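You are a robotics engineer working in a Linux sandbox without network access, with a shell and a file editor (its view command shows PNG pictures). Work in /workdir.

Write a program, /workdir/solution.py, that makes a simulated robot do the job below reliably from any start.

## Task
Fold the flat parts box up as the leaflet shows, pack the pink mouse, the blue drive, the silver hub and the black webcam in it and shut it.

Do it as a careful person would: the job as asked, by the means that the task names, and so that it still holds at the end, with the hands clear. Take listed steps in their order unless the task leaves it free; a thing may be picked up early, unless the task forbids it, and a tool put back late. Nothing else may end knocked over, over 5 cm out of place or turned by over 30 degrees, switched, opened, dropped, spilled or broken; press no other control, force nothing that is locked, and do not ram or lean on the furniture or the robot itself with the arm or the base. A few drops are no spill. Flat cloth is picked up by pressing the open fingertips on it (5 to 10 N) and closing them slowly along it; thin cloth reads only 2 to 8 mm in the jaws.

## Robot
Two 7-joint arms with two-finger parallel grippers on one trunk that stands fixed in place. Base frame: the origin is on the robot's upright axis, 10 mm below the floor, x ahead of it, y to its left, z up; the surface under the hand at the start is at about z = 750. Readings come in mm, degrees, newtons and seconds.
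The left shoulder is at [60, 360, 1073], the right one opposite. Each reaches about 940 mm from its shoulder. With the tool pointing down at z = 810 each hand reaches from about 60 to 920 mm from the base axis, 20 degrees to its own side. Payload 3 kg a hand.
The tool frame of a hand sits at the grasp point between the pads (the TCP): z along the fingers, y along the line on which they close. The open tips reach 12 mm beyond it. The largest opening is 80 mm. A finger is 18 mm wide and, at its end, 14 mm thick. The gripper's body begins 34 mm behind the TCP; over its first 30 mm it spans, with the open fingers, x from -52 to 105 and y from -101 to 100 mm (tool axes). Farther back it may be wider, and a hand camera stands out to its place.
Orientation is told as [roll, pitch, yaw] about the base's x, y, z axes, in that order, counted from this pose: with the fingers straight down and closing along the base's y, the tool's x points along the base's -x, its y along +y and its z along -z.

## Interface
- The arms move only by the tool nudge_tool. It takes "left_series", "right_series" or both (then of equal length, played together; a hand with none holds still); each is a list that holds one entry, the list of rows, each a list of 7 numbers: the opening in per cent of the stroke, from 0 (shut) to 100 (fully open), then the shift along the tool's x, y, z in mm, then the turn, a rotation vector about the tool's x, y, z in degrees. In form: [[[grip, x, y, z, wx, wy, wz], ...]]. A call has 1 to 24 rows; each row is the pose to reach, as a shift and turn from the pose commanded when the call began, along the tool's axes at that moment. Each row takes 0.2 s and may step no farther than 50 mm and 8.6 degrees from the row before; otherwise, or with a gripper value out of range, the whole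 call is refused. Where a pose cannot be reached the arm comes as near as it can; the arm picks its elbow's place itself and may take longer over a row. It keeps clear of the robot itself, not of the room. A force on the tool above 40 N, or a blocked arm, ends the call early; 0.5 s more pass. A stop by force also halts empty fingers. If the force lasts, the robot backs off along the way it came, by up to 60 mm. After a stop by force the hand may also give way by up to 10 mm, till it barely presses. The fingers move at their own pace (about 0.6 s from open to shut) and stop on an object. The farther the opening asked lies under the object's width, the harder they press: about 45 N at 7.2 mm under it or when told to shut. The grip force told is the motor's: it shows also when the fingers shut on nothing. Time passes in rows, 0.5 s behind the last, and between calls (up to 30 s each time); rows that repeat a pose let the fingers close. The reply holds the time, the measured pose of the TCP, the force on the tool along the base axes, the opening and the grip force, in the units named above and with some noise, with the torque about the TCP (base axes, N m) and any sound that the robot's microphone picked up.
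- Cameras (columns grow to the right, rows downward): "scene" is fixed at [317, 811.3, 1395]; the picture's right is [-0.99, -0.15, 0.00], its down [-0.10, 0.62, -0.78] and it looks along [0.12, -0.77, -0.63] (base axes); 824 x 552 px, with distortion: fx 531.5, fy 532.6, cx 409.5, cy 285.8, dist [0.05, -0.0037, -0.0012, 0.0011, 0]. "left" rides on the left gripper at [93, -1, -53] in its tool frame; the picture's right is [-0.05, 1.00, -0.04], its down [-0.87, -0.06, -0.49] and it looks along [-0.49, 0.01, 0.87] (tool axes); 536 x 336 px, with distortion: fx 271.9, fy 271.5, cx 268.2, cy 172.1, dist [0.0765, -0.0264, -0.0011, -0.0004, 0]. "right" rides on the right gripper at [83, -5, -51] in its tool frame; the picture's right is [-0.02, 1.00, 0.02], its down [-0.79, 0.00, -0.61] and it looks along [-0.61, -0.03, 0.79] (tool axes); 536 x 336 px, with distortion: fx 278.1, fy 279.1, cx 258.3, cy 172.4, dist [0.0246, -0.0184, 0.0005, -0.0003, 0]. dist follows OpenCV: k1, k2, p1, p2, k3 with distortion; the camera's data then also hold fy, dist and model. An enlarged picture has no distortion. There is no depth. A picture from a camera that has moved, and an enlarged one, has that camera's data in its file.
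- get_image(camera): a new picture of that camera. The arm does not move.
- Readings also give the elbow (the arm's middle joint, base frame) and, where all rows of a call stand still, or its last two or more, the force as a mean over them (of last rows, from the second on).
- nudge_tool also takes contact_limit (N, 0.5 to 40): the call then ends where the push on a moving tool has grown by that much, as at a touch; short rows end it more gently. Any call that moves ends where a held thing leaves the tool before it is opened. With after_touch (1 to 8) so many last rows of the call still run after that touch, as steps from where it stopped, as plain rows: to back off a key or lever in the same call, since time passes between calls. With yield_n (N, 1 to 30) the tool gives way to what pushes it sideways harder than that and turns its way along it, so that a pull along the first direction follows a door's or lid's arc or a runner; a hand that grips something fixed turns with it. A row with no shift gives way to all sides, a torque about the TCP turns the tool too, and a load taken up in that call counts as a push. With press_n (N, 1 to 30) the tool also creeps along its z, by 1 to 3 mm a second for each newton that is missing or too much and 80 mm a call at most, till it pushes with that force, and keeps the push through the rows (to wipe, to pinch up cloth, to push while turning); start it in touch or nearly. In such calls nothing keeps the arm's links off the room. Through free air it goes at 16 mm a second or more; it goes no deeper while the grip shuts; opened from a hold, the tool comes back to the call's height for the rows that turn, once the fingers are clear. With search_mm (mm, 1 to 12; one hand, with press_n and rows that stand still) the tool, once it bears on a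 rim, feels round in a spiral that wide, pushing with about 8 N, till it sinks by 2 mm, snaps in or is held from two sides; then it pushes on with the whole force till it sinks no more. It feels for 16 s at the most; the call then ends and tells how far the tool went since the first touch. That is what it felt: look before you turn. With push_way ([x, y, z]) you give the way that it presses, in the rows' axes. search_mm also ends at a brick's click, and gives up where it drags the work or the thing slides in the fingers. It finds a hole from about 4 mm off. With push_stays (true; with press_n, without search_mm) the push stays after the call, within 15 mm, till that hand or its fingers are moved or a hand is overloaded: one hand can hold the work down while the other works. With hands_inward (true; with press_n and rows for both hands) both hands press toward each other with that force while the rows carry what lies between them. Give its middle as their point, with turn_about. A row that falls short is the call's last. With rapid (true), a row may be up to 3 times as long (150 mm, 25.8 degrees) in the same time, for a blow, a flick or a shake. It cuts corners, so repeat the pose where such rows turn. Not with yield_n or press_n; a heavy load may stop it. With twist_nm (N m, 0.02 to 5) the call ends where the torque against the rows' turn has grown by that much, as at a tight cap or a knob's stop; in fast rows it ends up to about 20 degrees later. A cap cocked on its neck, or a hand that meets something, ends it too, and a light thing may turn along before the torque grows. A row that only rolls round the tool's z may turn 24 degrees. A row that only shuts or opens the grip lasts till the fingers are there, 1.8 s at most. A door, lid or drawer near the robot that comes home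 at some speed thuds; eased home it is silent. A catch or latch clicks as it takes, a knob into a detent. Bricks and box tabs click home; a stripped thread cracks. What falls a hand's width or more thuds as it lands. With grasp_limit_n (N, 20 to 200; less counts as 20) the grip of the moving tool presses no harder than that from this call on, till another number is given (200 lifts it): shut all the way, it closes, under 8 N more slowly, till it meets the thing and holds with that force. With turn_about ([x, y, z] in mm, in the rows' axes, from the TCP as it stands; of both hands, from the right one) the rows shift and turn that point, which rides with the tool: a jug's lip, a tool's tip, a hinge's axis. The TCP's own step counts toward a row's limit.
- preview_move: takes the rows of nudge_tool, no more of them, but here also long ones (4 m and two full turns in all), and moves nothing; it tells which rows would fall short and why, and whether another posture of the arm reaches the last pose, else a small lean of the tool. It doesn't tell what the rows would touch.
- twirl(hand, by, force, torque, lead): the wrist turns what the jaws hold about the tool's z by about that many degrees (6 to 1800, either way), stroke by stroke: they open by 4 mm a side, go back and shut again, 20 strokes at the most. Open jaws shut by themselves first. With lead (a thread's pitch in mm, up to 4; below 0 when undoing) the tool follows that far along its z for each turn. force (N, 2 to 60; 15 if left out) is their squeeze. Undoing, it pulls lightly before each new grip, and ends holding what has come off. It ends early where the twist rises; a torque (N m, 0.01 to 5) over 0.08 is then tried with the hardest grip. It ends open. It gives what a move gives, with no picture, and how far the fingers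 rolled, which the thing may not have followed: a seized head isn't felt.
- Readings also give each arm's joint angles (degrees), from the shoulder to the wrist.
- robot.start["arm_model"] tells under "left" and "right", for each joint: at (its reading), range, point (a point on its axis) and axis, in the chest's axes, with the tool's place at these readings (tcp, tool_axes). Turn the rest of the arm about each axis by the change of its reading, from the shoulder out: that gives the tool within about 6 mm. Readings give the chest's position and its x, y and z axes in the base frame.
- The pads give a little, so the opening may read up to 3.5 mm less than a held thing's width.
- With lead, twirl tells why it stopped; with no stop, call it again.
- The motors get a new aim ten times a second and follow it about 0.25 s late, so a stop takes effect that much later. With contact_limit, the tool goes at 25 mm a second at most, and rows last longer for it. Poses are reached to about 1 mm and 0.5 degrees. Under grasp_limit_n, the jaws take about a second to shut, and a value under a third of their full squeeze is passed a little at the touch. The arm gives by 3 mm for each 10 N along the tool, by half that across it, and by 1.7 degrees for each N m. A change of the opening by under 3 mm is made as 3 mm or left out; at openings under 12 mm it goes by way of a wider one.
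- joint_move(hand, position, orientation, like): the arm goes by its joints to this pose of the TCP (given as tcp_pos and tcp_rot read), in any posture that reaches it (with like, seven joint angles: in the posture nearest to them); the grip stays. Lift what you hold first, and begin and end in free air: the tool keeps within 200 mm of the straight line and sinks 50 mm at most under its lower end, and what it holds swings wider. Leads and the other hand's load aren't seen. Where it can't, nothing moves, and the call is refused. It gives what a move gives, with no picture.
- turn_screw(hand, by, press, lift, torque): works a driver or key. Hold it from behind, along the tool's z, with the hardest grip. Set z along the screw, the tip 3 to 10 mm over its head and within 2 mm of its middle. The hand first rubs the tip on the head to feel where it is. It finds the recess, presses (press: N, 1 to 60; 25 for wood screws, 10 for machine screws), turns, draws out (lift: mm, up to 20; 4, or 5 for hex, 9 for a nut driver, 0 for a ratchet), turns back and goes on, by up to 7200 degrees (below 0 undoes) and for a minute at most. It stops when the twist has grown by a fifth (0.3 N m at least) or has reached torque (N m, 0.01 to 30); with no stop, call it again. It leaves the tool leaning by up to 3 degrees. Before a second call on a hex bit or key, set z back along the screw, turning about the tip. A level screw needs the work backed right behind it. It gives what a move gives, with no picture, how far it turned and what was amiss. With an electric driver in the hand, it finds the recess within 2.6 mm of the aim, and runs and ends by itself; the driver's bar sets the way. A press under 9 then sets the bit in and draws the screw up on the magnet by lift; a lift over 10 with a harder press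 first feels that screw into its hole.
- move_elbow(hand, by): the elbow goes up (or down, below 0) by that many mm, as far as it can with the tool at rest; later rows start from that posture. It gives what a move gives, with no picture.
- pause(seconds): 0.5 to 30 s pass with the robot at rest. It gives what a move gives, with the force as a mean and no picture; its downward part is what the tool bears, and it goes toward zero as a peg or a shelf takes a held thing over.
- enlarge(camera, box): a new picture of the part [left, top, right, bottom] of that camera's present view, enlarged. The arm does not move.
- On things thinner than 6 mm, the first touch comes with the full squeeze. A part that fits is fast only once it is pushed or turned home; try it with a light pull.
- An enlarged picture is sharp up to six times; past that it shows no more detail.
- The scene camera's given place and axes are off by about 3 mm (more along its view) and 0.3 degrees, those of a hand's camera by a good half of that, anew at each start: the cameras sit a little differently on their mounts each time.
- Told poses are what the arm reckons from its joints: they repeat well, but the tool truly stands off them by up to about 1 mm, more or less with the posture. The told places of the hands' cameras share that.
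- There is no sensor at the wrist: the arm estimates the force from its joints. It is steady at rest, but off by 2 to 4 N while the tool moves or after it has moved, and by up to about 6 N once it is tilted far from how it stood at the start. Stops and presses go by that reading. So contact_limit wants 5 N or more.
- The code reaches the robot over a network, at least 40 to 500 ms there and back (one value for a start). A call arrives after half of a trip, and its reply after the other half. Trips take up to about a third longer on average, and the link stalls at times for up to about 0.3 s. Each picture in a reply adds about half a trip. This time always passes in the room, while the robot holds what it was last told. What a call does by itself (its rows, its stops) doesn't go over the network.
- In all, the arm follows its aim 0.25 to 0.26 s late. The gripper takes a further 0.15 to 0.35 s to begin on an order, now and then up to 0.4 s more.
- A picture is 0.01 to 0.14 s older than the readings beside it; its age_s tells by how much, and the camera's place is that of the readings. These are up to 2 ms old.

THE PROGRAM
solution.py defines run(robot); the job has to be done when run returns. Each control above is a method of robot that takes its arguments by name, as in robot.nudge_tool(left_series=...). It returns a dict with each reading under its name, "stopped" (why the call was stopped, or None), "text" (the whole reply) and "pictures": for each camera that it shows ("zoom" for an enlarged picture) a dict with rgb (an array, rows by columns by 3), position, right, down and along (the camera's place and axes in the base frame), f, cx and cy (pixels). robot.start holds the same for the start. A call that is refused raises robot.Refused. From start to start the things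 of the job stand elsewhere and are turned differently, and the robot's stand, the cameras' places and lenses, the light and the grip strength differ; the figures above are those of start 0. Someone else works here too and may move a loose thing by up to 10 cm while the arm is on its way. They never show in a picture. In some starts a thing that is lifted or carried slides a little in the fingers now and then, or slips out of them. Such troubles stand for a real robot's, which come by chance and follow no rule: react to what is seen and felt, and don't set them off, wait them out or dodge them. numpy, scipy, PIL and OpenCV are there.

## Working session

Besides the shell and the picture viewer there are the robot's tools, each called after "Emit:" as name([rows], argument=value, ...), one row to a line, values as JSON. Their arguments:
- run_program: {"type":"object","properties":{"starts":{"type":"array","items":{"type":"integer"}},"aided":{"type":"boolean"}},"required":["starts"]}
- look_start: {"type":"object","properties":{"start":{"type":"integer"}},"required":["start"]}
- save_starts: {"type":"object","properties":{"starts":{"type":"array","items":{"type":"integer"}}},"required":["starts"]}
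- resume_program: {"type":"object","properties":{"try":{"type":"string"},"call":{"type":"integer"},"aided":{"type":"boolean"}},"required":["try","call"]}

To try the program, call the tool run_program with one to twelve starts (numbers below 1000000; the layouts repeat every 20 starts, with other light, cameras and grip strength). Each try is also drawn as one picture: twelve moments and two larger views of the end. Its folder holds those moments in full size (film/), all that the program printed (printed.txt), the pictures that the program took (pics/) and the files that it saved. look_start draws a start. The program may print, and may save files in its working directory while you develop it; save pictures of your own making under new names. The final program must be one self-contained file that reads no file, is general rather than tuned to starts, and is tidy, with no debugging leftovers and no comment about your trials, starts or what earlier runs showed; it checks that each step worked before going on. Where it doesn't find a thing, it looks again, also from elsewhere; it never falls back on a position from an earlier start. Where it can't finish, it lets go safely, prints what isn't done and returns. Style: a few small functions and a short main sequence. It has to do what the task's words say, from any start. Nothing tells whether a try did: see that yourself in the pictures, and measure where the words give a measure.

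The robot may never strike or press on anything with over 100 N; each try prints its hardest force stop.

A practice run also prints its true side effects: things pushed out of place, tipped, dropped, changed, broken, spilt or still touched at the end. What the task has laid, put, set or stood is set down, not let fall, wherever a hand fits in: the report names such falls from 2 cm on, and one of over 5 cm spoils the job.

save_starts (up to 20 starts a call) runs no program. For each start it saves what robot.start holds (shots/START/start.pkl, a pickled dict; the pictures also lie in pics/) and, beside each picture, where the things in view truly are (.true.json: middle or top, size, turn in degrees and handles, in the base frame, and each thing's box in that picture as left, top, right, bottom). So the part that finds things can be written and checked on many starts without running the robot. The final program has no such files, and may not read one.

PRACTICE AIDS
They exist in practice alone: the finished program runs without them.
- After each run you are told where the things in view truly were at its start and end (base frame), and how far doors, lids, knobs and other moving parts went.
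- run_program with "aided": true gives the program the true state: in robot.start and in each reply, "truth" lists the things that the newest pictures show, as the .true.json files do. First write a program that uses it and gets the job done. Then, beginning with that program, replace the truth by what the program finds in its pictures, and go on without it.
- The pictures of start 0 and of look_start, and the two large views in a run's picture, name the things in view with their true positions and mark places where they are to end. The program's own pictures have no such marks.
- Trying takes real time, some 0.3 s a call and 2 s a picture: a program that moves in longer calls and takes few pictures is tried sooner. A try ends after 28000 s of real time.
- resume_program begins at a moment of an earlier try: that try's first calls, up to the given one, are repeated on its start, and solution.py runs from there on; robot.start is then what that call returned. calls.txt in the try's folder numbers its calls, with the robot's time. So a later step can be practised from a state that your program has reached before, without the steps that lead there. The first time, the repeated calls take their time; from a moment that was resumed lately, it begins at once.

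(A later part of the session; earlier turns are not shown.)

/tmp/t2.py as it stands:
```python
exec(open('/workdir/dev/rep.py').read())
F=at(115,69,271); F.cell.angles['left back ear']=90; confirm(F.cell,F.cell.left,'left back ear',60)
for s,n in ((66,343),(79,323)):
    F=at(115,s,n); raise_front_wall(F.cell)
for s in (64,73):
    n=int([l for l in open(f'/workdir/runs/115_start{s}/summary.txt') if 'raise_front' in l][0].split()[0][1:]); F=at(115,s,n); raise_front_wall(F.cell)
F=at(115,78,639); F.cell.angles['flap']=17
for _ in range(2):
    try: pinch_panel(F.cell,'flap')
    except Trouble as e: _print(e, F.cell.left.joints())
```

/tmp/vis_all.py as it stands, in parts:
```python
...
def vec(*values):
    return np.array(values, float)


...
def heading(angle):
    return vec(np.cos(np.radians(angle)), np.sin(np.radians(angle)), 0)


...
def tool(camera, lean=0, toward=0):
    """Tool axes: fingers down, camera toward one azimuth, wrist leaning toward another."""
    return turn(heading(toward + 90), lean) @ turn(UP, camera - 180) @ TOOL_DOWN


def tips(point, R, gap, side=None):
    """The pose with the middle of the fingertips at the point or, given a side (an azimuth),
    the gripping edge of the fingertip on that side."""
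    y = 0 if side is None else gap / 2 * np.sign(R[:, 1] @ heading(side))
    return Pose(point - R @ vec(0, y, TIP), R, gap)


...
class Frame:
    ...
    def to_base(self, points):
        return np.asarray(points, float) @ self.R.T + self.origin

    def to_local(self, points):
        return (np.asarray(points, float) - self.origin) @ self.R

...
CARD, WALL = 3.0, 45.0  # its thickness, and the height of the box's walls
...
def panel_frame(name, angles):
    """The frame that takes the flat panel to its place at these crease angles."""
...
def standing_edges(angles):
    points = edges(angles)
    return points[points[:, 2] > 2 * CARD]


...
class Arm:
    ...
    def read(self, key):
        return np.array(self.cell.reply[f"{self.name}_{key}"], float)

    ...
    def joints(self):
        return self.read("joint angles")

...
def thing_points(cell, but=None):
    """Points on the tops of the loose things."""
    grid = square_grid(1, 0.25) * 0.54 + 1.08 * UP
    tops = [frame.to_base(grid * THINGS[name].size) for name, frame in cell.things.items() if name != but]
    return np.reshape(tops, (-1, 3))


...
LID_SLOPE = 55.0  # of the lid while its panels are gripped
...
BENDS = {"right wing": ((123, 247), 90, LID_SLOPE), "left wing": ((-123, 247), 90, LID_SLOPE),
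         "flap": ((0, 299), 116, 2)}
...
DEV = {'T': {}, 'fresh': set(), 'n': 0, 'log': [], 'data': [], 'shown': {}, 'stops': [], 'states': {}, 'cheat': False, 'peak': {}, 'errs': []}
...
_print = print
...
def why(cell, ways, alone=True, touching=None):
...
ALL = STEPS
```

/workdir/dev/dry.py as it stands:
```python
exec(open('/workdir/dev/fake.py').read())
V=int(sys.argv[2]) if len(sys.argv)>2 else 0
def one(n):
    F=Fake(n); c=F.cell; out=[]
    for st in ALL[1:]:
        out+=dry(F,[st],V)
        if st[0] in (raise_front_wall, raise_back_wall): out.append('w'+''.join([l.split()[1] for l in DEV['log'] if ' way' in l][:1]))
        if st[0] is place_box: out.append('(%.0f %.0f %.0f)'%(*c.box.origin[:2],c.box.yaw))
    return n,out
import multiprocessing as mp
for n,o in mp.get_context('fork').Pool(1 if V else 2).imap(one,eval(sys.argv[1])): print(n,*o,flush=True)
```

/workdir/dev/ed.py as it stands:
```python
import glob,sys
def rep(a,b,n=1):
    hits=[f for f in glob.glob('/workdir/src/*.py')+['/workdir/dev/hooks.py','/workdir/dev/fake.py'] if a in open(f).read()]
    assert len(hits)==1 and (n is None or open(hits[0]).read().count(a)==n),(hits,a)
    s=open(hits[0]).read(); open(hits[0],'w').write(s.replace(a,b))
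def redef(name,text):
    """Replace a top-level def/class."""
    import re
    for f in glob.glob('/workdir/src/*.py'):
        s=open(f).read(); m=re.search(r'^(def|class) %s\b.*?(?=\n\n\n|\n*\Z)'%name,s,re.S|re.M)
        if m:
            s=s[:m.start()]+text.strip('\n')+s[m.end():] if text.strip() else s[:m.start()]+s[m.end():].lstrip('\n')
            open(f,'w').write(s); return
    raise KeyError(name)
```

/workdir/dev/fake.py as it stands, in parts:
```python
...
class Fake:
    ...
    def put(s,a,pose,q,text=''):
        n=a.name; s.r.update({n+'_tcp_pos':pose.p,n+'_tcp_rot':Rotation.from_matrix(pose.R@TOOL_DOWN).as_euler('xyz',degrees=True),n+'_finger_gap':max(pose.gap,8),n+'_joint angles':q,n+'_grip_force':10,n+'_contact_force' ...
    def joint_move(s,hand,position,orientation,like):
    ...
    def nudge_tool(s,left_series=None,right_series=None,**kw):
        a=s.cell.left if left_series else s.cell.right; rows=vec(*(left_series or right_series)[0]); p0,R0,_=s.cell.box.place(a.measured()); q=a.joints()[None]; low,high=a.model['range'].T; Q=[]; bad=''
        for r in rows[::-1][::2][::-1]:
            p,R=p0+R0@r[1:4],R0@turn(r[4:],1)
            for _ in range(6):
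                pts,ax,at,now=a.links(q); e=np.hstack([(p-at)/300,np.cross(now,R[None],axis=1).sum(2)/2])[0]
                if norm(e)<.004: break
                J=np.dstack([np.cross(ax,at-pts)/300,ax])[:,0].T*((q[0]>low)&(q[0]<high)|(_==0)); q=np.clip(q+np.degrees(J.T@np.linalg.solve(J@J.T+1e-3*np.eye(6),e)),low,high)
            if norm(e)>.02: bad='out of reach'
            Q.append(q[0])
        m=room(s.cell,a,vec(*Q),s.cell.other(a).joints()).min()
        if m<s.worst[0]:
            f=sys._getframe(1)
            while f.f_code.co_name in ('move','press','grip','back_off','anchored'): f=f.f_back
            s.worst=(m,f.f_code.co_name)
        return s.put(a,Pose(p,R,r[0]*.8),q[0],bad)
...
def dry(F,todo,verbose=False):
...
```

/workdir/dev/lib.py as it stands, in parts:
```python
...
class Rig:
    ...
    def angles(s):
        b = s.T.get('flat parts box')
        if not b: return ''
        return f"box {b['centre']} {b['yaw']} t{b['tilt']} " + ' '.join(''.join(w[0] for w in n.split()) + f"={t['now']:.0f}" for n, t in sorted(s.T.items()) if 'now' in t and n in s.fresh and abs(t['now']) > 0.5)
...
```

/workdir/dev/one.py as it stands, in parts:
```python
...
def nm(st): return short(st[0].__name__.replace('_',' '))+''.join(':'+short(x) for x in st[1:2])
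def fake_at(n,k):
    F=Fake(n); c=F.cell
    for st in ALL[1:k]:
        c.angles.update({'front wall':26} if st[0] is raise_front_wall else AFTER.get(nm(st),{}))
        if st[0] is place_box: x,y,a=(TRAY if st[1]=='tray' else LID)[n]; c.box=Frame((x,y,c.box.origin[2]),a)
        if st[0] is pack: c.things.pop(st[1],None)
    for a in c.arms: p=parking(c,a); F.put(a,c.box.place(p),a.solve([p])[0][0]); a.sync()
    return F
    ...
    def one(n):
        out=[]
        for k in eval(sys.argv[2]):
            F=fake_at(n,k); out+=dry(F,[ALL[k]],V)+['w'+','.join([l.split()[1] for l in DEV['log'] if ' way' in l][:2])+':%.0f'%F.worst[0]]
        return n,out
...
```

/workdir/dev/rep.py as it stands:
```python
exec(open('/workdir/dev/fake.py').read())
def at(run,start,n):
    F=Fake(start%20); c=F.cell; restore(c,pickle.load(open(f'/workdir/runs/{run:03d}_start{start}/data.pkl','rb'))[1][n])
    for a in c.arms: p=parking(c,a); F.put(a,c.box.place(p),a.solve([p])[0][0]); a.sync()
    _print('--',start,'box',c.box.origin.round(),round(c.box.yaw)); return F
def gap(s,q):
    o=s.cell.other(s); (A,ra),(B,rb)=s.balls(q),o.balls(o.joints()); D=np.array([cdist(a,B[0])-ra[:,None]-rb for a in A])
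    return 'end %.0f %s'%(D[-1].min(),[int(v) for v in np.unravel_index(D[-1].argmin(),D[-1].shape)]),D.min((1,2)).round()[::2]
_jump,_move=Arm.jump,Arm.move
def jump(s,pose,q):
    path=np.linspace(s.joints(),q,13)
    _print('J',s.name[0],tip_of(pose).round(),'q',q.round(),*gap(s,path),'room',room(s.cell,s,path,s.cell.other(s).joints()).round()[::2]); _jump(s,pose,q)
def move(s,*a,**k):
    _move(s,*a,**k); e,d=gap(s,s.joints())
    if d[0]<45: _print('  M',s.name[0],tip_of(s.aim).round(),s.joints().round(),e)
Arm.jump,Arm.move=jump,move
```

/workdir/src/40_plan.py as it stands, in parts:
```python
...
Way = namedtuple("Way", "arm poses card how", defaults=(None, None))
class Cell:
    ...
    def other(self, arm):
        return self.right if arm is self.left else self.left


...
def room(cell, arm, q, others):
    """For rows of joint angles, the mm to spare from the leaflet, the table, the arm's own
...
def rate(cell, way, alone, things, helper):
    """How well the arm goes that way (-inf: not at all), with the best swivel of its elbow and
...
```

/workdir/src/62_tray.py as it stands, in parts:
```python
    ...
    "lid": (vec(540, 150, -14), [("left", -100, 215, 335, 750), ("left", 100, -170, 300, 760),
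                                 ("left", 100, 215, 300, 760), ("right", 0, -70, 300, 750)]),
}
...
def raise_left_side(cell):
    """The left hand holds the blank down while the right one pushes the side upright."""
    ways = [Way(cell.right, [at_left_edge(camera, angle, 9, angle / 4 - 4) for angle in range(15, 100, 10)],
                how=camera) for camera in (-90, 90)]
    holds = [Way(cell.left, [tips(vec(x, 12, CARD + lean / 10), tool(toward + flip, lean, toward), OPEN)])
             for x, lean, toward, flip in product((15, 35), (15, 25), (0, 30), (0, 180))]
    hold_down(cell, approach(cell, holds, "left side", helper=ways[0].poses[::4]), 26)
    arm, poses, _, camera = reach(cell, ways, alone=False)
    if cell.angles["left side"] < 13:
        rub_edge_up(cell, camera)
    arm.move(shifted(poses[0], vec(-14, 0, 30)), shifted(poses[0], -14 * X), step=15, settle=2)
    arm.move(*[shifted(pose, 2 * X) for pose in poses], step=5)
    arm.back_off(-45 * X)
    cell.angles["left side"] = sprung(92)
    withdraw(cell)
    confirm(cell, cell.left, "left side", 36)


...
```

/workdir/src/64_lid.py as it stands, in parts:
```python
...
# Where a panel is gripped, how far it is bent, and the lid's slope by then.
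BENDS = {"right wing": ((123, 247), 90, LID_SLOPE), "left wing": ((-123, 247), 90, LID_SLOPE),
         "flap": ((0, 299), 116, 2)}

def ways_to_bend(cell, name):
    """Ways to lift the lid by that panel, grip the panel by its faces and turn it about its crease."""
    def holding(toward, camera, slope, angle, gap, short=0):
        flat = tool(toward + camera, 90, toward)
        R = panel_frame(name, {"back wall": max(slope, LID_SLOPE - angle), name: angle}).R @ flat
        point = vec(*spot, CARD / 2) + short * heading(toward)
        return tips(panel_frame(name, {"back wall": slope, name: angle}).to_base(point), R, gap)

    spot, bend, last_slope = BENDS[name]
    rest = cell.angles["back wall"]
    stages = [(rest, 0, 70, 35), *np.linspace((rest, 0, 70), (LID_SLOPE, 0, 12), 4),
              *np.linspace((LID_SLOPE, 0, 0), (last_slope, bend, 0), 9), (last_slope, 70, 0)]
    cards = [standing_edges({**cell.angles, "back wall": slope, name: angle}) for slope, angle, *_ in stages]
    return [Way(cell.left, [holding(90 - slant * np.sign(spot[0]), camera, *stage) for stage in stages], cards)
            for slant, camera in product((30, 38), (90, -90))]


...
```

```bash
cd /workdir && export OMP_NUM_THREADS=1 && sed -i "s/n+'_contact_force':(-6\*(n=='right'),0,10)/n+'_contact_force':s.cell.box.R@(-6*(n=='right'),0,10)/" dev/fake.py && python3 dev/one.py "[4,15,16]" "[1]" 3; python3 dev/one.py "[1,4,5,10]" "[15]" 4;  python3 dev/one.py "[9,14,18,12]" "[16]" 4
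```

```text
rls/raise_l!room
  why r j4@2:40 rm@0:142 ot@0:-17 cd@7:99 | j2@2:39 rm@0:134 ot@0:-17 cd@6:99 | j2@2:39 rm@0:142 ot@0:-17 cd@7:99 dq11 th99
  why r j7@2:-2 rm@0:142 ot@0:-17 cd@7:99 | j7@0:-10 rm@0:134 ot@0:-17 cd@6:99 | j7@2:5 rm@0:142 ot@0:-17 cd@7:99 dq11 th99
4 rls/raise_l!room w6:67 | 15 w4,0:3 | 16 w12,0:9
bp:rw/bend_pa!room
  why l j4@0:-90 rm@3:39 ot@3:39 cd@13:10 | j4@0:-90 rm@3:39 ot@3:39 cd@13:10 | j4@0:-90 rm@3:39 ot@3:39 cd@13:10 dq29 th99
  why l j4@0:-90 rm@3:-9 ot@3:-9 cd@15:7 | j4@0:-90 rm@3:-9 ot@3:-9 cd@15:7 | j4@0:-90 rm@3:-9 ot@3:-9 cd@15:7 dq351 th99
  why l j4@0:-90 rm@6:30 ot@6:30 cd@15:15 | j4@0:-90 rm@8:30 ot@8:30 cd@15:15 | j4@0:-90 rm@6:29 ot@6:29 cd@15:15 dq21 th99
  why l j4@0:-90 rm@3:21 ot@3:21 cd@15:17 | j4@0:-90 rm@3:21 ot@3:21 cd@15:17 | j4@0:-90 rm@3:21 ot@3:21 cd@15:17 dq352 th99
bp:rw/bend_pa!room
  why l j4@0:-90 rm@11:108 ot@15:68 cd@14:9 | j4@0:-90 rm@11:108 ot@15:62 cd@14:9 | j4@0:-90 rm@11:108 ot@15:76 cd@14:9 dq39 th99
  why l j4@0:-90 rm@11:104 ot@15:68 cd@15:7 | j4@0:-90 rm@11:104 ot@15:62 cd@15:7 | j4@0:-90 rm@11:104 ot@15:70 cd@15:7 dq349 th99
  why l j4@0:-90 rm@12:104 ot@15:41 cd@6:6 | j4@0:-90 rm@12:104 ot@15:33 cd@15:14 | j4@0:-90 rm@12:104 ot@15:52 cd@6:5 dq51 th99
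  why l j4@0:-90 rm@12:104 ot@15:41 cd@6:6 | j4@0:-90 rm@12:104 ot@15:33 cd@5:16 | j4@0:-90 rm@12:104 ot@15:52 cd@6:5 dq350 th99
bp:rw/bend_pa!room
  why l j4@0:-90 rm@11:156 ot@15:65 cd@13:11 | j4@0:-90 rm@11:156 ot@15:61 cd@13:11 | j4@0:-90 rm@11:156 ot@15:72 cd@13:11 dq21 th99
  why l j4@0:-90 rm@5:102 ot@15:65 cd@15:7 | j4@0:-90 rm@5:102 ot@15:61 cd@15:7 | j4@0:-90 rm@5:102 ot@15:66 cd@15:7 dq351 th99
  why l j4@0:-90 rm@11:145 ot@15:39 cd@15:15 | j4@0:-90 rm@11:145 ot@15:32 cd@15:15 | j4@0:-90 rm@11:145 ot@15:50 cd@15:15 dq49 th99
  why l j4@0:-90 rm@8:108 ot@15:39 cd@15:17 | j4@0:-90 rm@8:109 ot@15:32 cd@15:17 | j4@0:-90 rm@8:107 ot@15:50 cd@15:17 dq352 th99
bp:rw/bend_pa!room
  why l j4@0:-90 rm@3:16 ot@3:16 cd@16:8 | j4@0:-90 rm@3:16 ot@3:16 cd@16:8 | j4@0:-90 rm@3:16 ot@3:16 cd@16:8 dq44 th99
  why l j4@0:-90 rm@3:-2 ot@3:-2 cd@15:7 | j7@0:-90 rm@3:-2 ot@3:-2 cd@15:7 | j4@0:-90 rm@3:-2 ot@3:-2 cd@15:7 dq351 th99
  why l j4@0:-90 rm@3:10 ot@3:10 cd@15:13 | j4@0:-90 rm@5:10 ot@5:10 cd@15:13 | j4@0:-90 rm@3:7 ot@3:7 cd@15:13 dq33 th99
  why l j4@0:-90 rm@5:10 ot@5:10 cd@15:17 | j4@0:-90 rm@5:10 ot@5:10 cd@15:17 | j4@0:-90 rm@3:8 ot@3:8 cd@15:17 dq352 th99
1 bp:rw/bend_pa!room w0:99 | 4 bp:rw/bend_pa!room w0:99 | 5 bp:rw/bend_pa!room w0:99 | 10 bp:rw/bend_pa!room w0:99
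bp:lw/bend_pa!room
  why l j4@11:-7 rm@11:29 ot@11:29 cd@15:7 | j4@11:-8 rm@10:9 ot@10:9 cd@15:7 | j4@12:-4 rm@11:74 ot@15:68 cd@15:7 dq29 th99
  why l j4@11:-7 rm@11:29 ot@11:29 cd@14:10 | j4@11:-8 rm@10:9 ot@10:9 cd@14:10 | j7@10:-9 rm@11:74 ot@11:74 cd@14:10 dq338 th99
  why l j4@11:-12 rm@11:-2 ot@11:-2 cd@15:17 | j4@11:-12 rm@10:-15 ot@10:-15 cd@15:17 | j4@12:-9 rm@12:33 ot@12:33 cd@15:17 dq49 th99
  why l j7@10:-12 rm@11:-2 ot@11:-2 cd@15:16 | j4@11:-12 rm@10:-15 ot@10:-15 cd@15:16 | j7@11:-13 rm@12:33 ot@12:33 cd@15:16 dq338 th99
bp:lw/bend_pa!room
  why l j4@11:-7 rm@10:31 ot@10:31 cd@15:7 | j4@11:-8 rm@10:12 ot@10:12 cd@15:7 | j4@12:-4 rm@11:72 ot@15:67 cd@15:7 dq27 th99
  why l j4@11:-7 rm@10:31 ot@10:31 cd@14:10 | j7@8:-9 rm@10:12 ot@10:12 cd@14:10 | j7@10:-14 rm@11:72 ot@11:72 cd@14:10 dq337 th99
  why l j4@11:-12 rm@10:-4 ot@10:-4 cd@15:17 | j4@11:-13 rm@9:-12 ot@9:-12 cd@15:17 | j4@12:-10 rm@12:35 ot@12:35 cd@15:17 dq39 th99
  why l j4@11:-12 rm@10:-4 ot@10:-4 cd@15:16 | j4@10:-13 rm@9:-12 ot@9:-12 cd@15:16 | j4@12:-10 rm@12:35 ot@12:35 cd@15:16 dq331 th99
bp:lw/bend_pa!room
  why l j4@10:-8 rm@10:18 ot@10:18 cd@15:7 | j4@10:-9 rm@9:2 ot@9:2 cd@15:7 | j4@11:-5 rm@11:66 ot@15:66 cd@15:7 dq26 th99
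  why l j7@9:-15 rm@10:18 ot@10:18 cd@12:16 | j7@8:-13 rm@9:2 ot@9:2 cd@12:16 | j7@10:-11 rm@11:66 ot@11:66 cd@12:16 dq340 th99
  why l j4@10:-13 rm@10:-12 ot@10:-12 cd@15:17 | j4@10:-14 rm@9:-21 ot@9:-21 cd@15:17 | j4@12:-10 rm@12:37 ot@12:37 cd@15:17 dq40 th99
  why l j4@10:-13 rm@10:-12 ot@10:-12 cd@15:20 | j7@8:-16 rm@9:-21 ot@9:-21 cd@15:20 | j4@12:-10 rm@12:37 ot@12:37 cd@15:20 dq322 th99
9 bp:lw/bend_pa!room w0:88 | 14 bp:lw/bend_pa!room w0:70 | 18 bp:lw/bend_pa!room w0:99 | 12 bp:lw/rise-43 w0,0:-43
```

```bash
cd /workdir && export OMP_NUM_THREADS=1 && cat > /tmp/t1.py <<'E'
import sys; sys.argv=sys.argv[:1]
exec(open('/workdir/dev/one.py').read())
def ways(cell,name,slant,bend,camera,SL):
    def holding(toward, camera, slope, angle, gap, short=0):
        flat = tool(toward + camera, 90, toward)
        R = panel_frame(name, {"back wall": max(slope, SL - angle), name: angle}).R @ flat
        point = vec(*spot, CARD / 2) + short * heading(toward)
        return tips(panel_frame(name, {"back wall": slope, name: angle}).to_base(point), R, gap)
    spot, _, last_slope = BENDS[name]; last_slope=SL
    rest = cell.angles["back wall"]
    stages = [(rest, 0, 70, 35), *np.linspace((rest, 0, 70), (SL, 0, 12), 4),
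              *np.linspace((SL, 0, 0), (last_slope, bend, 0), 9), (last_slope, 70, 0)]
    cards = [standing_edges({**cell.angles, "back wall": slope, name: angle}) for slope, angle, *_ in stages]
    return Way(cell.left, [holding(90 - slant * np.sign(spot[0]), camera, *stage) for stage in stages], cards)
Fs={k:[fake_at(n,k) for n in range(20)] for k in (15,16)}
def job(a):
    k,name,SL,slant,bend=a; out=[]
    for F in Fs[k]:
        c=F.cell; th=c.box.to_local(thing_points(c))
        out.append(max(rate(c,ways(c,name,slant,bend,cam,SL),False,th,())[0] for cam in (90,-90)))
    return '%s SL%d slant%d bend%d '%(name,SL,slant,bend)+' '.join('%3.0f'%o if o>-99 else '  X' for o in out)
import multiprocessing as mp
for l in mp.get_context('fork').Pool(2).imap(job,[(k,name,SL,slant,bend) for k,name in ((15,'right wing'),(16,'left wing')) for SL in (55,68) for slant,bend in ((0,80),(10,82),(20,86),(30,90))]): _print(l)
E
time python3 /tmp/t1.py
```

```text
right wing SL55 slant0 bend80   X   X   X   X   X   X   X   X   X   X   X   X   X   X   X   X   X   X   X   X
right wing SL55 slant10 bend82  -8   X   X   X   X   X   X  -3   X   X   X   X  -5   X   X   X   X   X  -1   X
right wing SL55 slant20 bend86  20  13  12   1   X  14  12  20  16  16   6  14  20  20  16  20   0  15  20  15
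right wing SL55 slant30 bend90   4   X   X   X   X   X   X  20  20  20   X   3  20  14  20  20  20   X  20  17
right wing SL68 slant0 bend80   X   X   X   X   X   X   X   X   X   X   X   X   X   X   X   X   X   X   X   X
right wing SL68 slant10 bend82  -8   X   X   X   X   X   X  -3   X   X   X   X  -5   X   X   X   X   X  -1   X
right wing SL68 slant20 bend86  20  13  12   1   X  14  12  20  16  16   6  14  20  20  16  20   0  15  20  15
right wing SL68 slant30 bend90  20   X   X   X   X   X   X  20  20  20   X  11  20  20  20  20  20   X  20  20
left wing SL55 slant0 bend80   X   X   X   X   X   X   X   X   X   X   X   X   X   X   X   X   X   X   X   X
left wing SL55 slant10 bend82   X   X   X   X   X   X   X   X   X   X   X   X   X   X   X   X   X   X   X   X
left wing SL55 slant20 bend86   X   X   X   X   X   X   X   X   X   X   X   X   X   X   X   X   X   X   X   X
left wing SL55 slant30 bend90  16  20  20  20  20  20  20 -10   8   X  20  10 -11  10   X  18  -5  20   X  -5
left wing SL68 slant0 bend80   X   X   X   X   X   X   X   X   X   X   X   X   X   X   X   X   X   X   X   X
left wing SL68 slant10 bend82   X   X   X   X   X   X   X   X   X   X   X   X   X   X   X   X   X   X   X   X
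left wing SL68 slant20 bend86   X   X   X   X   X   X   X   X   X   X   X   X   X   X   X   X   X   X   X   X
left wing SL68 slant30 bend90  -8   7  11  10  20  12   9   X   X   X   3 -12   X   X   X  -4   X  11   X   X
real	0m28.425s
user	0m46.710s
sys	0m0.680s
```

```bash
cd /workdir && export OMP_NUM_THREADS=1 && sed -n '1,/^Fs=/p' /tmp/t1.py | head -n -1 > /tmp/t0.py && cat /tmp/t0.py - > /tmp/t2.py <<'E'
for n,k,name in ((4,15,'right wing'),(14,16,'left wing'),(5,16,'left wing')):
    F=fake_at(n,k); c=F.cell
    for SL,slant,bend in ((55,0,80),(55,20,84),(40,20,84),(40,30,90)):
        DEV['log']=[]; why(c,[ways(c,name,slant,bend,cam,SL) for cam in (90,-90)],False)
        _print(n,name,SL,slant,bend,*DEV['log'],sep='\n' if 0 else ' ')
E
python3 /tmp/t2.py | sed 's/  why l/\n    /g'
```

```text
4 right wing 55 0 80 
     j4@2:26 rm@13:129 ot@13:129 cd@6:-13 | j4@2:25 rm@13:129 ot@13:129 cd@6:-13 | j4@2:26 rm@13:129 ot@13:129 cd@6:-13 dq10 th99 
     j7@9:-15 rm@3:88 ot@3:88 cd@12:-15 | j7@8:-12 rm@3:88 ot@3:88 cd@12:-15 | j7@10:-15 rm@3:88 ot@3:88 cd@12:-15 dq350 th99
4 right wing 55 20 84 
     j4@0:-90 rm@12:118 ot@12:118 cd@12:3 | j4@0:-90 rm@12:118 ot@12:118 cd@12:3 | j4@0:-90 rm@12:118 ot@12:118 cd@12:3 dq48 th99 
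     j4@0:-90 rm@9:91 ot@9:91 cd@15:-3 | j4@0:-90 rm@8:89 ot@8:89 cd@15:-3 | j4@0:-90 rm@3:94 ot@3:94 cd@15:-3 dq351 th99
4 right wing 40 20 84 
     j4@0:-90 rm@11:104 ot@11:104 cd@12:3 | j4@0:-90 rm@11:104 ot@11:104 cd@12:3 | j4@0:-90 rm@11:104 ot@11:104 cd@12:3 dq45 th99 
     j4@0:-90 rm@11:104 ot@11:104 cd@15:-3 | j4@0:-90 rm@11:104 ot@11:104 cd@15:-3 | j4@0:-90 rm@11:104 ot@11:104 cd@15:-3 dq350 th99
4 right wing 40 30 90 
     j4@0:-90 rm@12:102 ot@12:102 cd@6:8 | j4@0:-90 rm@12:102 ot@12:102 cd@14:9 | j4@0:-90 rm@12:102 ot@12:102 cd@6:2 dq49 th99 
     j4@0:-90 rm@12:102 ot@12:102 cd@15:7 | j4@0:-90 rm@12:102 ot@12:102 cd@15:7 | j4@0:-90 rm@12:102 ot@12:102 cd@6:2 dq349 th99
14 left wing 55 0 80 
     j4@11:15 rm@10:137 ot@10:137 cd@12:-15 | j4@11:14 rm@10:137 ot@10:137 cd@12:-15 | j4@11:15 rm@11:134 ot@11:134 cd@12:-15 dq11 th99 
     j7@9:-14 rm@15:166 ot@15:166 cd@6:-14 | j7@8:-12 rm@11:138 ot@11:138 cd@6:-14 | j7@9:-14 rm@10:157 ot@10:157 cd@6:-14 dq350 th99
14 left wing 55 20 84 
     j4@11:0 rm@11:79 ot@11:79 cd@15:-3 | j4@11:-1 rm@10:49 ot@10:49 cd@15:-3 | j4@11:2 rm@11:97 ot@11:97 cd@15:-3 dq19 th99 
     j7@9:-10 rm@11:79 ot@11:79 cd@10:4 | j7@8:-9 rm@10:49 ot@10:49 cd@10:4 | j7@10:-15 rm@11:97 ot@11:97 cd@10:4 dq345 th99
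14 left wing 40 20 84 
     j4@12:14 rm@9:140 ot@9:140 cd@15:-3 | j4@12:13 rm@12:130 ot@12:130 cd@15:-3 | j4@12:14 rm@9:140 ot@9:140 cd@15:-3 dq19 th99 
     j7@10:-11 rm@12:166 ot@12:166 cd@10:4 | j7@10:-13 rm@12:130 ot@12:130 cd@10:4 | j7@10:-10 rm@11:148 ot@11:148 cd@10:4 dq347 th99
14 left wing 40 30 90 
     j4@12:7 rm@12:123 ot@12:123 cd@15:7 | j4@12:5 rm@12:79 ot@12:79 cd@15:7 | j4@12:8 rm@11:120 ot@11:120 cd@15:7 dq31 th99 
     j7@10:-8 rm@12:123 ot@12:123 cd@14:10 | j7@10:-13 rm@12:79 ot@12:79 cd@14:10 | j7@11:-10 rm@11:120 ot@11:120 cd@14:10 dq344 th99
5 left wing 55 0 80 
     j4@9:30 rm@9:231 ot@9:231 cd@12:-15 | j4@9:30 rm@9:231 ot@9:231 cd@12:-15 | j4@9:30 rm@10:219 ot@10:219 cd@12:-15 dq11 th99 
     j7@8:-16 rm@9:257 ot@9:257 cd@6:-16 | j7@8:-15 rm@10:233 ot@10:233 cd@6:-16 | j7@8:-13 rm@9:225 ot@9:225 cd@6:-16 dq350 th99
5 left wing 55 20 84 
     j4@11:18 rm@11:190 ot@11:190 cd@15:-3 | j4@11:18 rm@11:152 ot@11:152 cd@15:-3 | j4@10:19 rm@10:171 ot@10:171 cd@15:-3 dq21 th99 
     j7@9:-13 rm@11:190 ot@11:190 cd@10:5 | j7@9:-14 rm@11:152 ot@11:152 cd@10:5 | j7@9:-12 rm@10:171 ot@10:171 cd@10:5 dq345 th99
5 left wing 40 20 84 
     j4@11:27 rm@6:213 ot@6:213 cd@15:-3 | j4@11:27 rm@6:213 ot@6:213 cd@15:-3 | j4@10:26 rm@10:198 ot@10:198 cd@15:-3 dq20 th99 
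     j7@10:-13 rm@10:235 ot@10:235 cd@10:5 | j7@10:-14 rm@11:218 ot@11:218 cd@10:5 | j7@10:-10 rm@10:198 ot@10:198 cd@10:5 dq347 th99
5 left wing 40 30 90 
     j4@11:22 rm@6:199 ot@6:199 cd@15:7 | j4@11:22 rm@11:188 ot@11:188 cd@15:7 | j4@11:22 rm@3:178 ot@3:178 cd@15:7 dq34 th99 
     j7@10:-14 rm@10:212 ot@10:212 cd@13:11 | j7@10:-13 rm@11:188 ot@11:188 cd@13:11 | j7@10:-15 rm@3:178 ot@3:178 cd@13:11 dq342 th99
```

```bash
cd /workdir && export OMP_NUM_THREADS=1 && python3 - <<'E'
exec(open('dev/ed.py').read())
rep("""BENDS = {"right wing": ((123, 247), 90, LID_SLOPE), "left wing": ((-123, 247), 90, LID_SLOPE),
         "flap": ((0, 299), 116, 2)}""",
"""BENDS = {"right wing": ((123, 247), 88, 38), "left wing": ((-123, 247), 88, 38),
         "flap": ((0, 299), 116, 2)}""")
rep("product((30, 38), (90, -90))","product((30, 21), (90, -90))")
rep('("left", 100, 215, 300, 760)','("left", 214, 378, 300, 772)')
rep("product((15, 35), (15, 25), (0, 30), (0, 180))","product((15, 35, 55), (15, 25), (0, 30), (0, 180))")
E
time python3 dev/dry.py "range(20)"
```

```text
0 (464 223 -5) w0 (484 216 -17) w0 w4 s/tuck_fl-9
1 (531 152 -3) w0 (538 152 -11) w0 w4 s/tuck_fl-9
2 (556 107 -5) w0 (556 114 -7) w0 w4 s/tuck_fl-9
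3 (533 151 -2) rrs/rise-14 w0 (540 151 -10) w0 w0 s/tuck_fl-9
4 rls/raise_l!room (641 221 -12) rrs/rise-29 rfw/raise_f-13 w0 (621 121 -0) w0 w4 s/tuck_fl-13
5 (532 205 -3) rfw/raise_f-28 w0 (539 152 -11) w0 w4 s/tuck_fl-9
6 (534 211 -5) w0 (534 151 -11) w0 w4 s/tuck_fl-9
7 (482 165 2) w0 (462 252 -6) w0 w4 s/tuck_fl-9
8 (510 148 -2) w0 (510 168 -8) w0 w4 s/tuck_fl-9
9 (447 268 9) w0 (434 281 -7) w0 w4 s/tuck_fl-9
10 (514 221 1) w0 (534 148 -11) w0 w4 s/tuck_fl-9
11 (533 210 -2) rfw/raise_f-8 w0 (513 137 -8) w0 w4 s/tuck_fl-9
12 (444 312 13) w0 (404 365 -3) w0 w4 p:pm/rise-10 s/tuck_fl-9
13 (533 202 -2) w0 (513 149 -8) w0 w4 s/tuck_fl-9
14 (465 147 4) fe:lbe/descend!reach rfw/raise_f-17 w0 (438 300 -4) w0 w0 s/tuck_fl-9
15 (556 213 -2) w0 (549 153 -4) w0 w4 s/tuck_fl-9
16 (513 202 -2) w0 (506 149 -4) w0 w0 s/tuck_fl-13
17 (531 149 -3) rrs/rise-14 w0 (538 149 -11) w0 w4 s/tuck_fl-9
18 (456 322 13) w0 (456 255 -5) w0 w4 s/tuck_fl-9
19 (516 253 -1) rrs/rise-8 w0 (503 153 -5) w0 w0 s/swing_t!way
real	5m26.763s
user	10m28.789s
sys	0m1.864s
```

```bash
cd /workdir && export OMP_NUM_THREADS=1 && python3 - <<'E'
exec(open('dev/ed.py').read())
rep("product((15, 35, 55), (15, 25), (0, 30), (0, 180))","product((15, 35), (15, 25), (0, 30), (0, 180))")
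rep("""        if m<s.worst[0]:""","""        if getattr(s,'loud',0) and m<12: _print('  ',a.name,sys._getframe(2).f_code.co_name,sys._getframe(3).f_code.co_name,'%.0f'%m,room(s.cell,a,vec(*Q),s.cell.other(a).joints()).round(),s.cell.box.to_local(p).round(),q[0].round(),bad)
        if m<s.worst[0]:""")
E
cat > dev/loud.py <<'E'
import sys; A=sys.argv[1:]; sys.argv=sys.argv[:1]
exec(open('/workdir/dev/one.py').read())
for n,k in eval(A[0]):
    F=fake_at(n,k); F.loud=1; _print(n,nm(ALL[k])); _print(dry(F,[ALL[k]],3),[l.strip() for l in DEV['log'] if ' way' in l])
E
python3 - <<'E'
import re
s=open('/workdir/dev/one.py').read()
s=re.sub(r'LID=.*','LID=[(484,216,-17),(538,152,-11),(556,114,-7),(540,151,-10),(621,121,0),(539,152,-11),(534,151,-11),(462,252,-6),(510,168,-8),(434,281,-7),(534,148,-11),(513,137,-8),(404,365,-3),(513,149,-8),(438,300,-4),(549,153,-4),(506,149,-4),(538,149,-11),(456,255,-5),(503,153,-5)]',s)
open('/workdir/dev/one.py','w').write(s)
E
python3 dev/loud.py "[(3,3),(4,3),(5,10),(14,10),(4,10),(14,8),(19,25),(16,25)]"
```

```text
3 rrs
   right raise_right_side dry -10 [ 52.  40.  30.  19.  12.   1.  -7. -10.] [-30. -33. 195.] [ 39.  22.   7. 113.  13.  34. -52.] 
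   left back_off rise -14 [-14. -11.] [122.  54.  71.] [ -25.   42.   37.  113.  -14.   31. -166.] 
   right raise_right_side dry -11 [-11.   1.  17.  27.  37.  50.  65.  74.] [-102.  -33.   38.] [ 42.  36.  10. 121.  15.  12. -53.] 
['rrs/rise-14'] ['way 0 of 6', 'way 1 of 9', 'way 0 of 4']
4 rrs
   right raise_right_side dry -26 [ 45.  30.  17.   6.  -6. -12. -17. -26.] [-30. -33. 195.] [ 40.  43.   5.  79.   7.  46. -38.] 
   left back_off rise -29 [-29. -22.] [122.  54.  71.] [ -21.   58.   36.   81.  -17.   52. -180.] 
   right raise_right_side dry -22 [-22.  -9.   1.  12.  26.  42.  59.  68.] [-102.  -33.   38.] [ 45.  53.   6.  88.   7.  27. -36.] 
['rrs/rise-29'] ['way 0 of 6', 'way 1 of 9', 'way 0 of 4']
5 rfw
   left raise_front_wall dry -28 [111. 100.  88.  70.  47.  23.  -3. -28.] [101. -34. 141.] [  4.  31.  23. 106. -40.  62. -43.] 
   right back_off raise_front_wall -28 [-28. -25. -12.   1.] [ -14. -190.  110.] [ 28.  24.  11. 125.  11.  23. -59.] 
   left raise_front_wall dry 1 [  1.  37.  67.  94. 118. 141. 162. 157.] [101.  59.  36.] [-43.  52.  46. 117.  -6.  29. -95.] 
['rfw/raise_f-28'] ['way 0 of 4', 'way 2 of 3', 'way 0 of 4']
14 rfw
   left raise_front_wall dry -6 [36. 48. 58. 51. 36. 22.  9. -6.] [101. -34. 141.] [ 27.  25.   4. 112. -25.  60. -39.] 
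   right back_off raise_front_wall -17 [ -7. -14. -17.  -9.] [ -14. -193.  109.] [  4.  17.  32. 140.  39.  17. -96.] 
   left raise_front_wall dry -9 [-9. 20. 49. 73. 67. 58. 48. 36.] [101.  59.  36.] [ -30.   37.   41.  133.   34.   16. -115.] 
['rfw/raise_f-17'] ['way 0 of 4', 'way 0 of 3', 'way 0 of 4']
4 rfw
   left raise_front_wall dry -13 [ 69.  78.  85.  89.  73.  45.  16. -13.] [102. -34. 141.] [  6.  44.  20.  84. -43.  65. -58.] 
   right back_off raise_front_wall -12 [-12.  -6.   1.   9.] [ -14. -193.  109.] [ 15.  34.  22. 115.  15.  18. -60.] 
   left raise_front_wall dry 9 [ 9. 43. 74. 94. 91. 85. 78. 69.] [102.  59.  36.] [ -30.   65.   43.   82.  -10.   51. -101.] 
['rfw/raise_f-13'] ['way 0 of 4', 'way 0 of 3', 'way 0 of 4']
14 fe:lbe
   left travel reach 1 [10.  1.  7.] [-141.   75.  122.] [ -8. -21.  50. 172.  38.  26. -81.] 
   left descend fold_ear 7 [7.] [-141.   75.  122.] [ -8. -21.  50. 172.  38.  26. -81.] 
   left grip descend 7 [7.] [-141.   75.  122.] [ -8. -21.  50. 172.  38.  26. -81.] 
   left descend fold_ear 3 [ 3. 20.] [-141.   75.   61.] [-18.   1.  46. 174.  -5.   5. -53.] out of reach
fe:lbe/descend!reach
['fe:lbe/descend!reach'] ['way 0 of 4', 'way 0 of 15']
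19 s
   left swing_lid_over shut 9 [75. 59. 40. 24.  9.] [ -0.  12. 151.] [ -93.  -16.  114.  140.   55.   42. -118.] 
   right back_off swing_lid_over 9 [ 9. 21.] [  -0. -117.   72.] [  15.   31.   29.  126.   56.    8. -101.] 
   left swing_lid_over shut 6 [13.  8.  6.] [ -0.  15. 108.] [-101.  -24.  122.  138.   66.   43. -126.] 
   right tuck_flap shut 9 [ 9. 17.] [   0. -119.  161.] [ 32.  16.  10. 129.  34.  22. -74.] 
   right tuck_flap shut -3 [14.  7.  0.  0.  3.  1. -3.] [  0. -68. 115.] [ 36.  27.  10. 121.  32.  18. -70.] 
   right tuck_flap shut -3 [-3. -3.] [  0. -70. 105.] [ 35.  28.  11. 121.  33.  17. -71.] 
   left tuck_flap shut -6 [-6.] [ -0.  11. 104.] [-101.  -25.  123.  138.   67.   43. -126.] 
   right tuck_flap shut -5 [-5. -4.] [  0. -73.  95.] [ 34.  29.  12. 121.  33.  16. -72.] 
   left tuck_flap shut -6 [-6.] [-0.  8. 98.] [-102.  -26.  124.  137.   69.   43. -127.] 
   right tuck_flap shut -6 [-6. -4.] [  0. -75.  85.] [ 34.  30.  12. 121.  34.  15. -73.] 
   left tuck_flap shut -7 [-7.] [-0.  5. 93.] [-102.  -26.  125.  137.   70.   43. -127.] 
   right tuck_flap shut -7 [-7. -5.] [  0. -77.  75.] [ 33.  31.  13. 121.  35.  14. -75.] 
   left tuck_flap shut -8 [-8.] [-0.  2. 88.] [-103.  -27.  126.  137.   71.   43. -128.] 
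   right tuck_flap shut -6 [-6.] [  0. -78.  70.] [ 33.  32.  13. 121.  35.  13. -75.] 
   left tuck_flap shut -9 [-9.] [-0. -0. 82.] [-103.  -28.  127.  136.   72.   43. -129.] 
   right tuck_flap shut -9 [-9.] [  0. -78.  70.] [ 33.  32.  13. 121.  35.  13. -75.] 
   left tuck_flap shut -11 [-11.] [-0. -3. 73.] [-104.  -30.  129.  136.   74.   43. -130.] 
   right back_off tuck_flap -7 [-7.  3.] [   0. -118.   70.] [ 27.  29.  16. 127.  38.  12. -81.] 
   left tuck_flap shut 2 [2. 2.] [-0. -5. 64.] [-105.  -31.  130.  135.   76.   43. -131.] 
   left press tuck_flap 2 [2. 2. 2. 2. 2.] [-0. -5. 64.] [-105.  -31.  130.  135.   76.   43. -131.] 
   left back_off rise 2 [ 2. 11. 31. 46. 47.] [ -0.  -5. 241.] [-80.  25. 101. 141.  -9.  39. -67.] 
s/swing_t!way
['s/swing_t!way'] ['way 0 of 1', 'way 0 of 1']
16 s
   left swing_lid_over shut 7 [73. 58. 39. 22.  7.] [  0.  12. 151.] [ -94.  -16.  115.  139.   56.   42. -117.] 
   right back_off swing_lid_over 7 [ 7. 20.] [   0. -117.   72.] [  16.   31.   28.  126.   55.   10. -102.] 
   left swing_lid_over shut 4 [12.  6.  4.] [  0.  15. 108.] [-101.  -24.  123.  138.   67.   43. -125.] 
   right tuck_flap shut 6 [ 6. 15.] [  -0. -119.  161.] [ 31.  16.  10. 129.  34.  23. -75.] 
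   right tuck_flap shut -8 [11.  4. -3. -4. -1. -3. -8.] [ -0. -68. 115.] [ 35.  27.  11. 121.  32.  19. -72.] 
   right tuck_flap shut -8 [-8. -7.] [ -0. -70. 105.] [ 34.  28.  11. 121.  33.  18. -73.] 
   left tuck_flap shut -10 [-10.] [  0.  11. 104.] [-102.  -25.  124.  137.   68.   43. -125.] 
   right tuck_flap shut -10 [-10.  -8.] [ -0. -73.  95.] [ 33.  29.  12. 121.  33.  17. -74.] 
   left tuck_flap shut -11 [-11.] [ 0.  8. 98.] [-102.  -26.  125.  137.   69.   43. -126.] 
   right tuck_flap shut -11 [-11.  -9.] [ -0. -75.  85.] [ 33.  30.  12. 121.  34.  16. -75.] 
   left tuck_flap shut -12 [-12.] [ 0.  5. 93.] [-103.  -27.  126.  136.   70.   42. -126.] 
   right tuck_flap shut -11 [-11. -10.] [ -0. -77.  75.] [ 32.  32.  13. 121.  35.  15. -76.] 
   left tuck_flap shut -12 [-12.] [ 0.  2. 88.] [-103.  -28.  127.  136.   71.   42. -127.] 
   right tuck_flap shut -11 [-11.] [ -0. -78.  70.] [ 32.  32.  13. 121.  35.  14. -77.] 
   left tuck_flap shut -14 [-14.] [ 0. -0. 82.] [-104.  -29.  128.  136.   73.   42. -127.] 
   right tuck_flap shut -14 [-14.] [ -0. -78.  70.] [ 32.  32.  13. 121.  35.  14. -77.] 
   left tuck_flap shut -16 [-16.] [ 0. -3. 73.] [-104.  -30.  129.  135.   74.   42. -128.] 
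   right back_off tuck_flap -12 [-12.  -2.] [   0. -118.   70.] [ 27.  29.  16. 126.  38.  13. -82.] 
   left tuck_flap shut -3 [-2. -3.] [ 0. -5. 64.] [-105.  -32.  131.  134.   76.   42. -129.] 
   left press tuck_flap -3 [-3. -3. -3. -3. -3.] [ 0. -5. 64.] [-105.  -32.  131.  134.   76.   42. -129.] 
   left back_off rise -3 [-3.  7. 28. 43. 44.] [  0.  -5. 241.] [-82.  19. 103. 140.   1.  38. -73.] 
['s/tuck_fl-16'] ['way 0 of 1', 'way 0 of 1', 'way 2 of 4']
```

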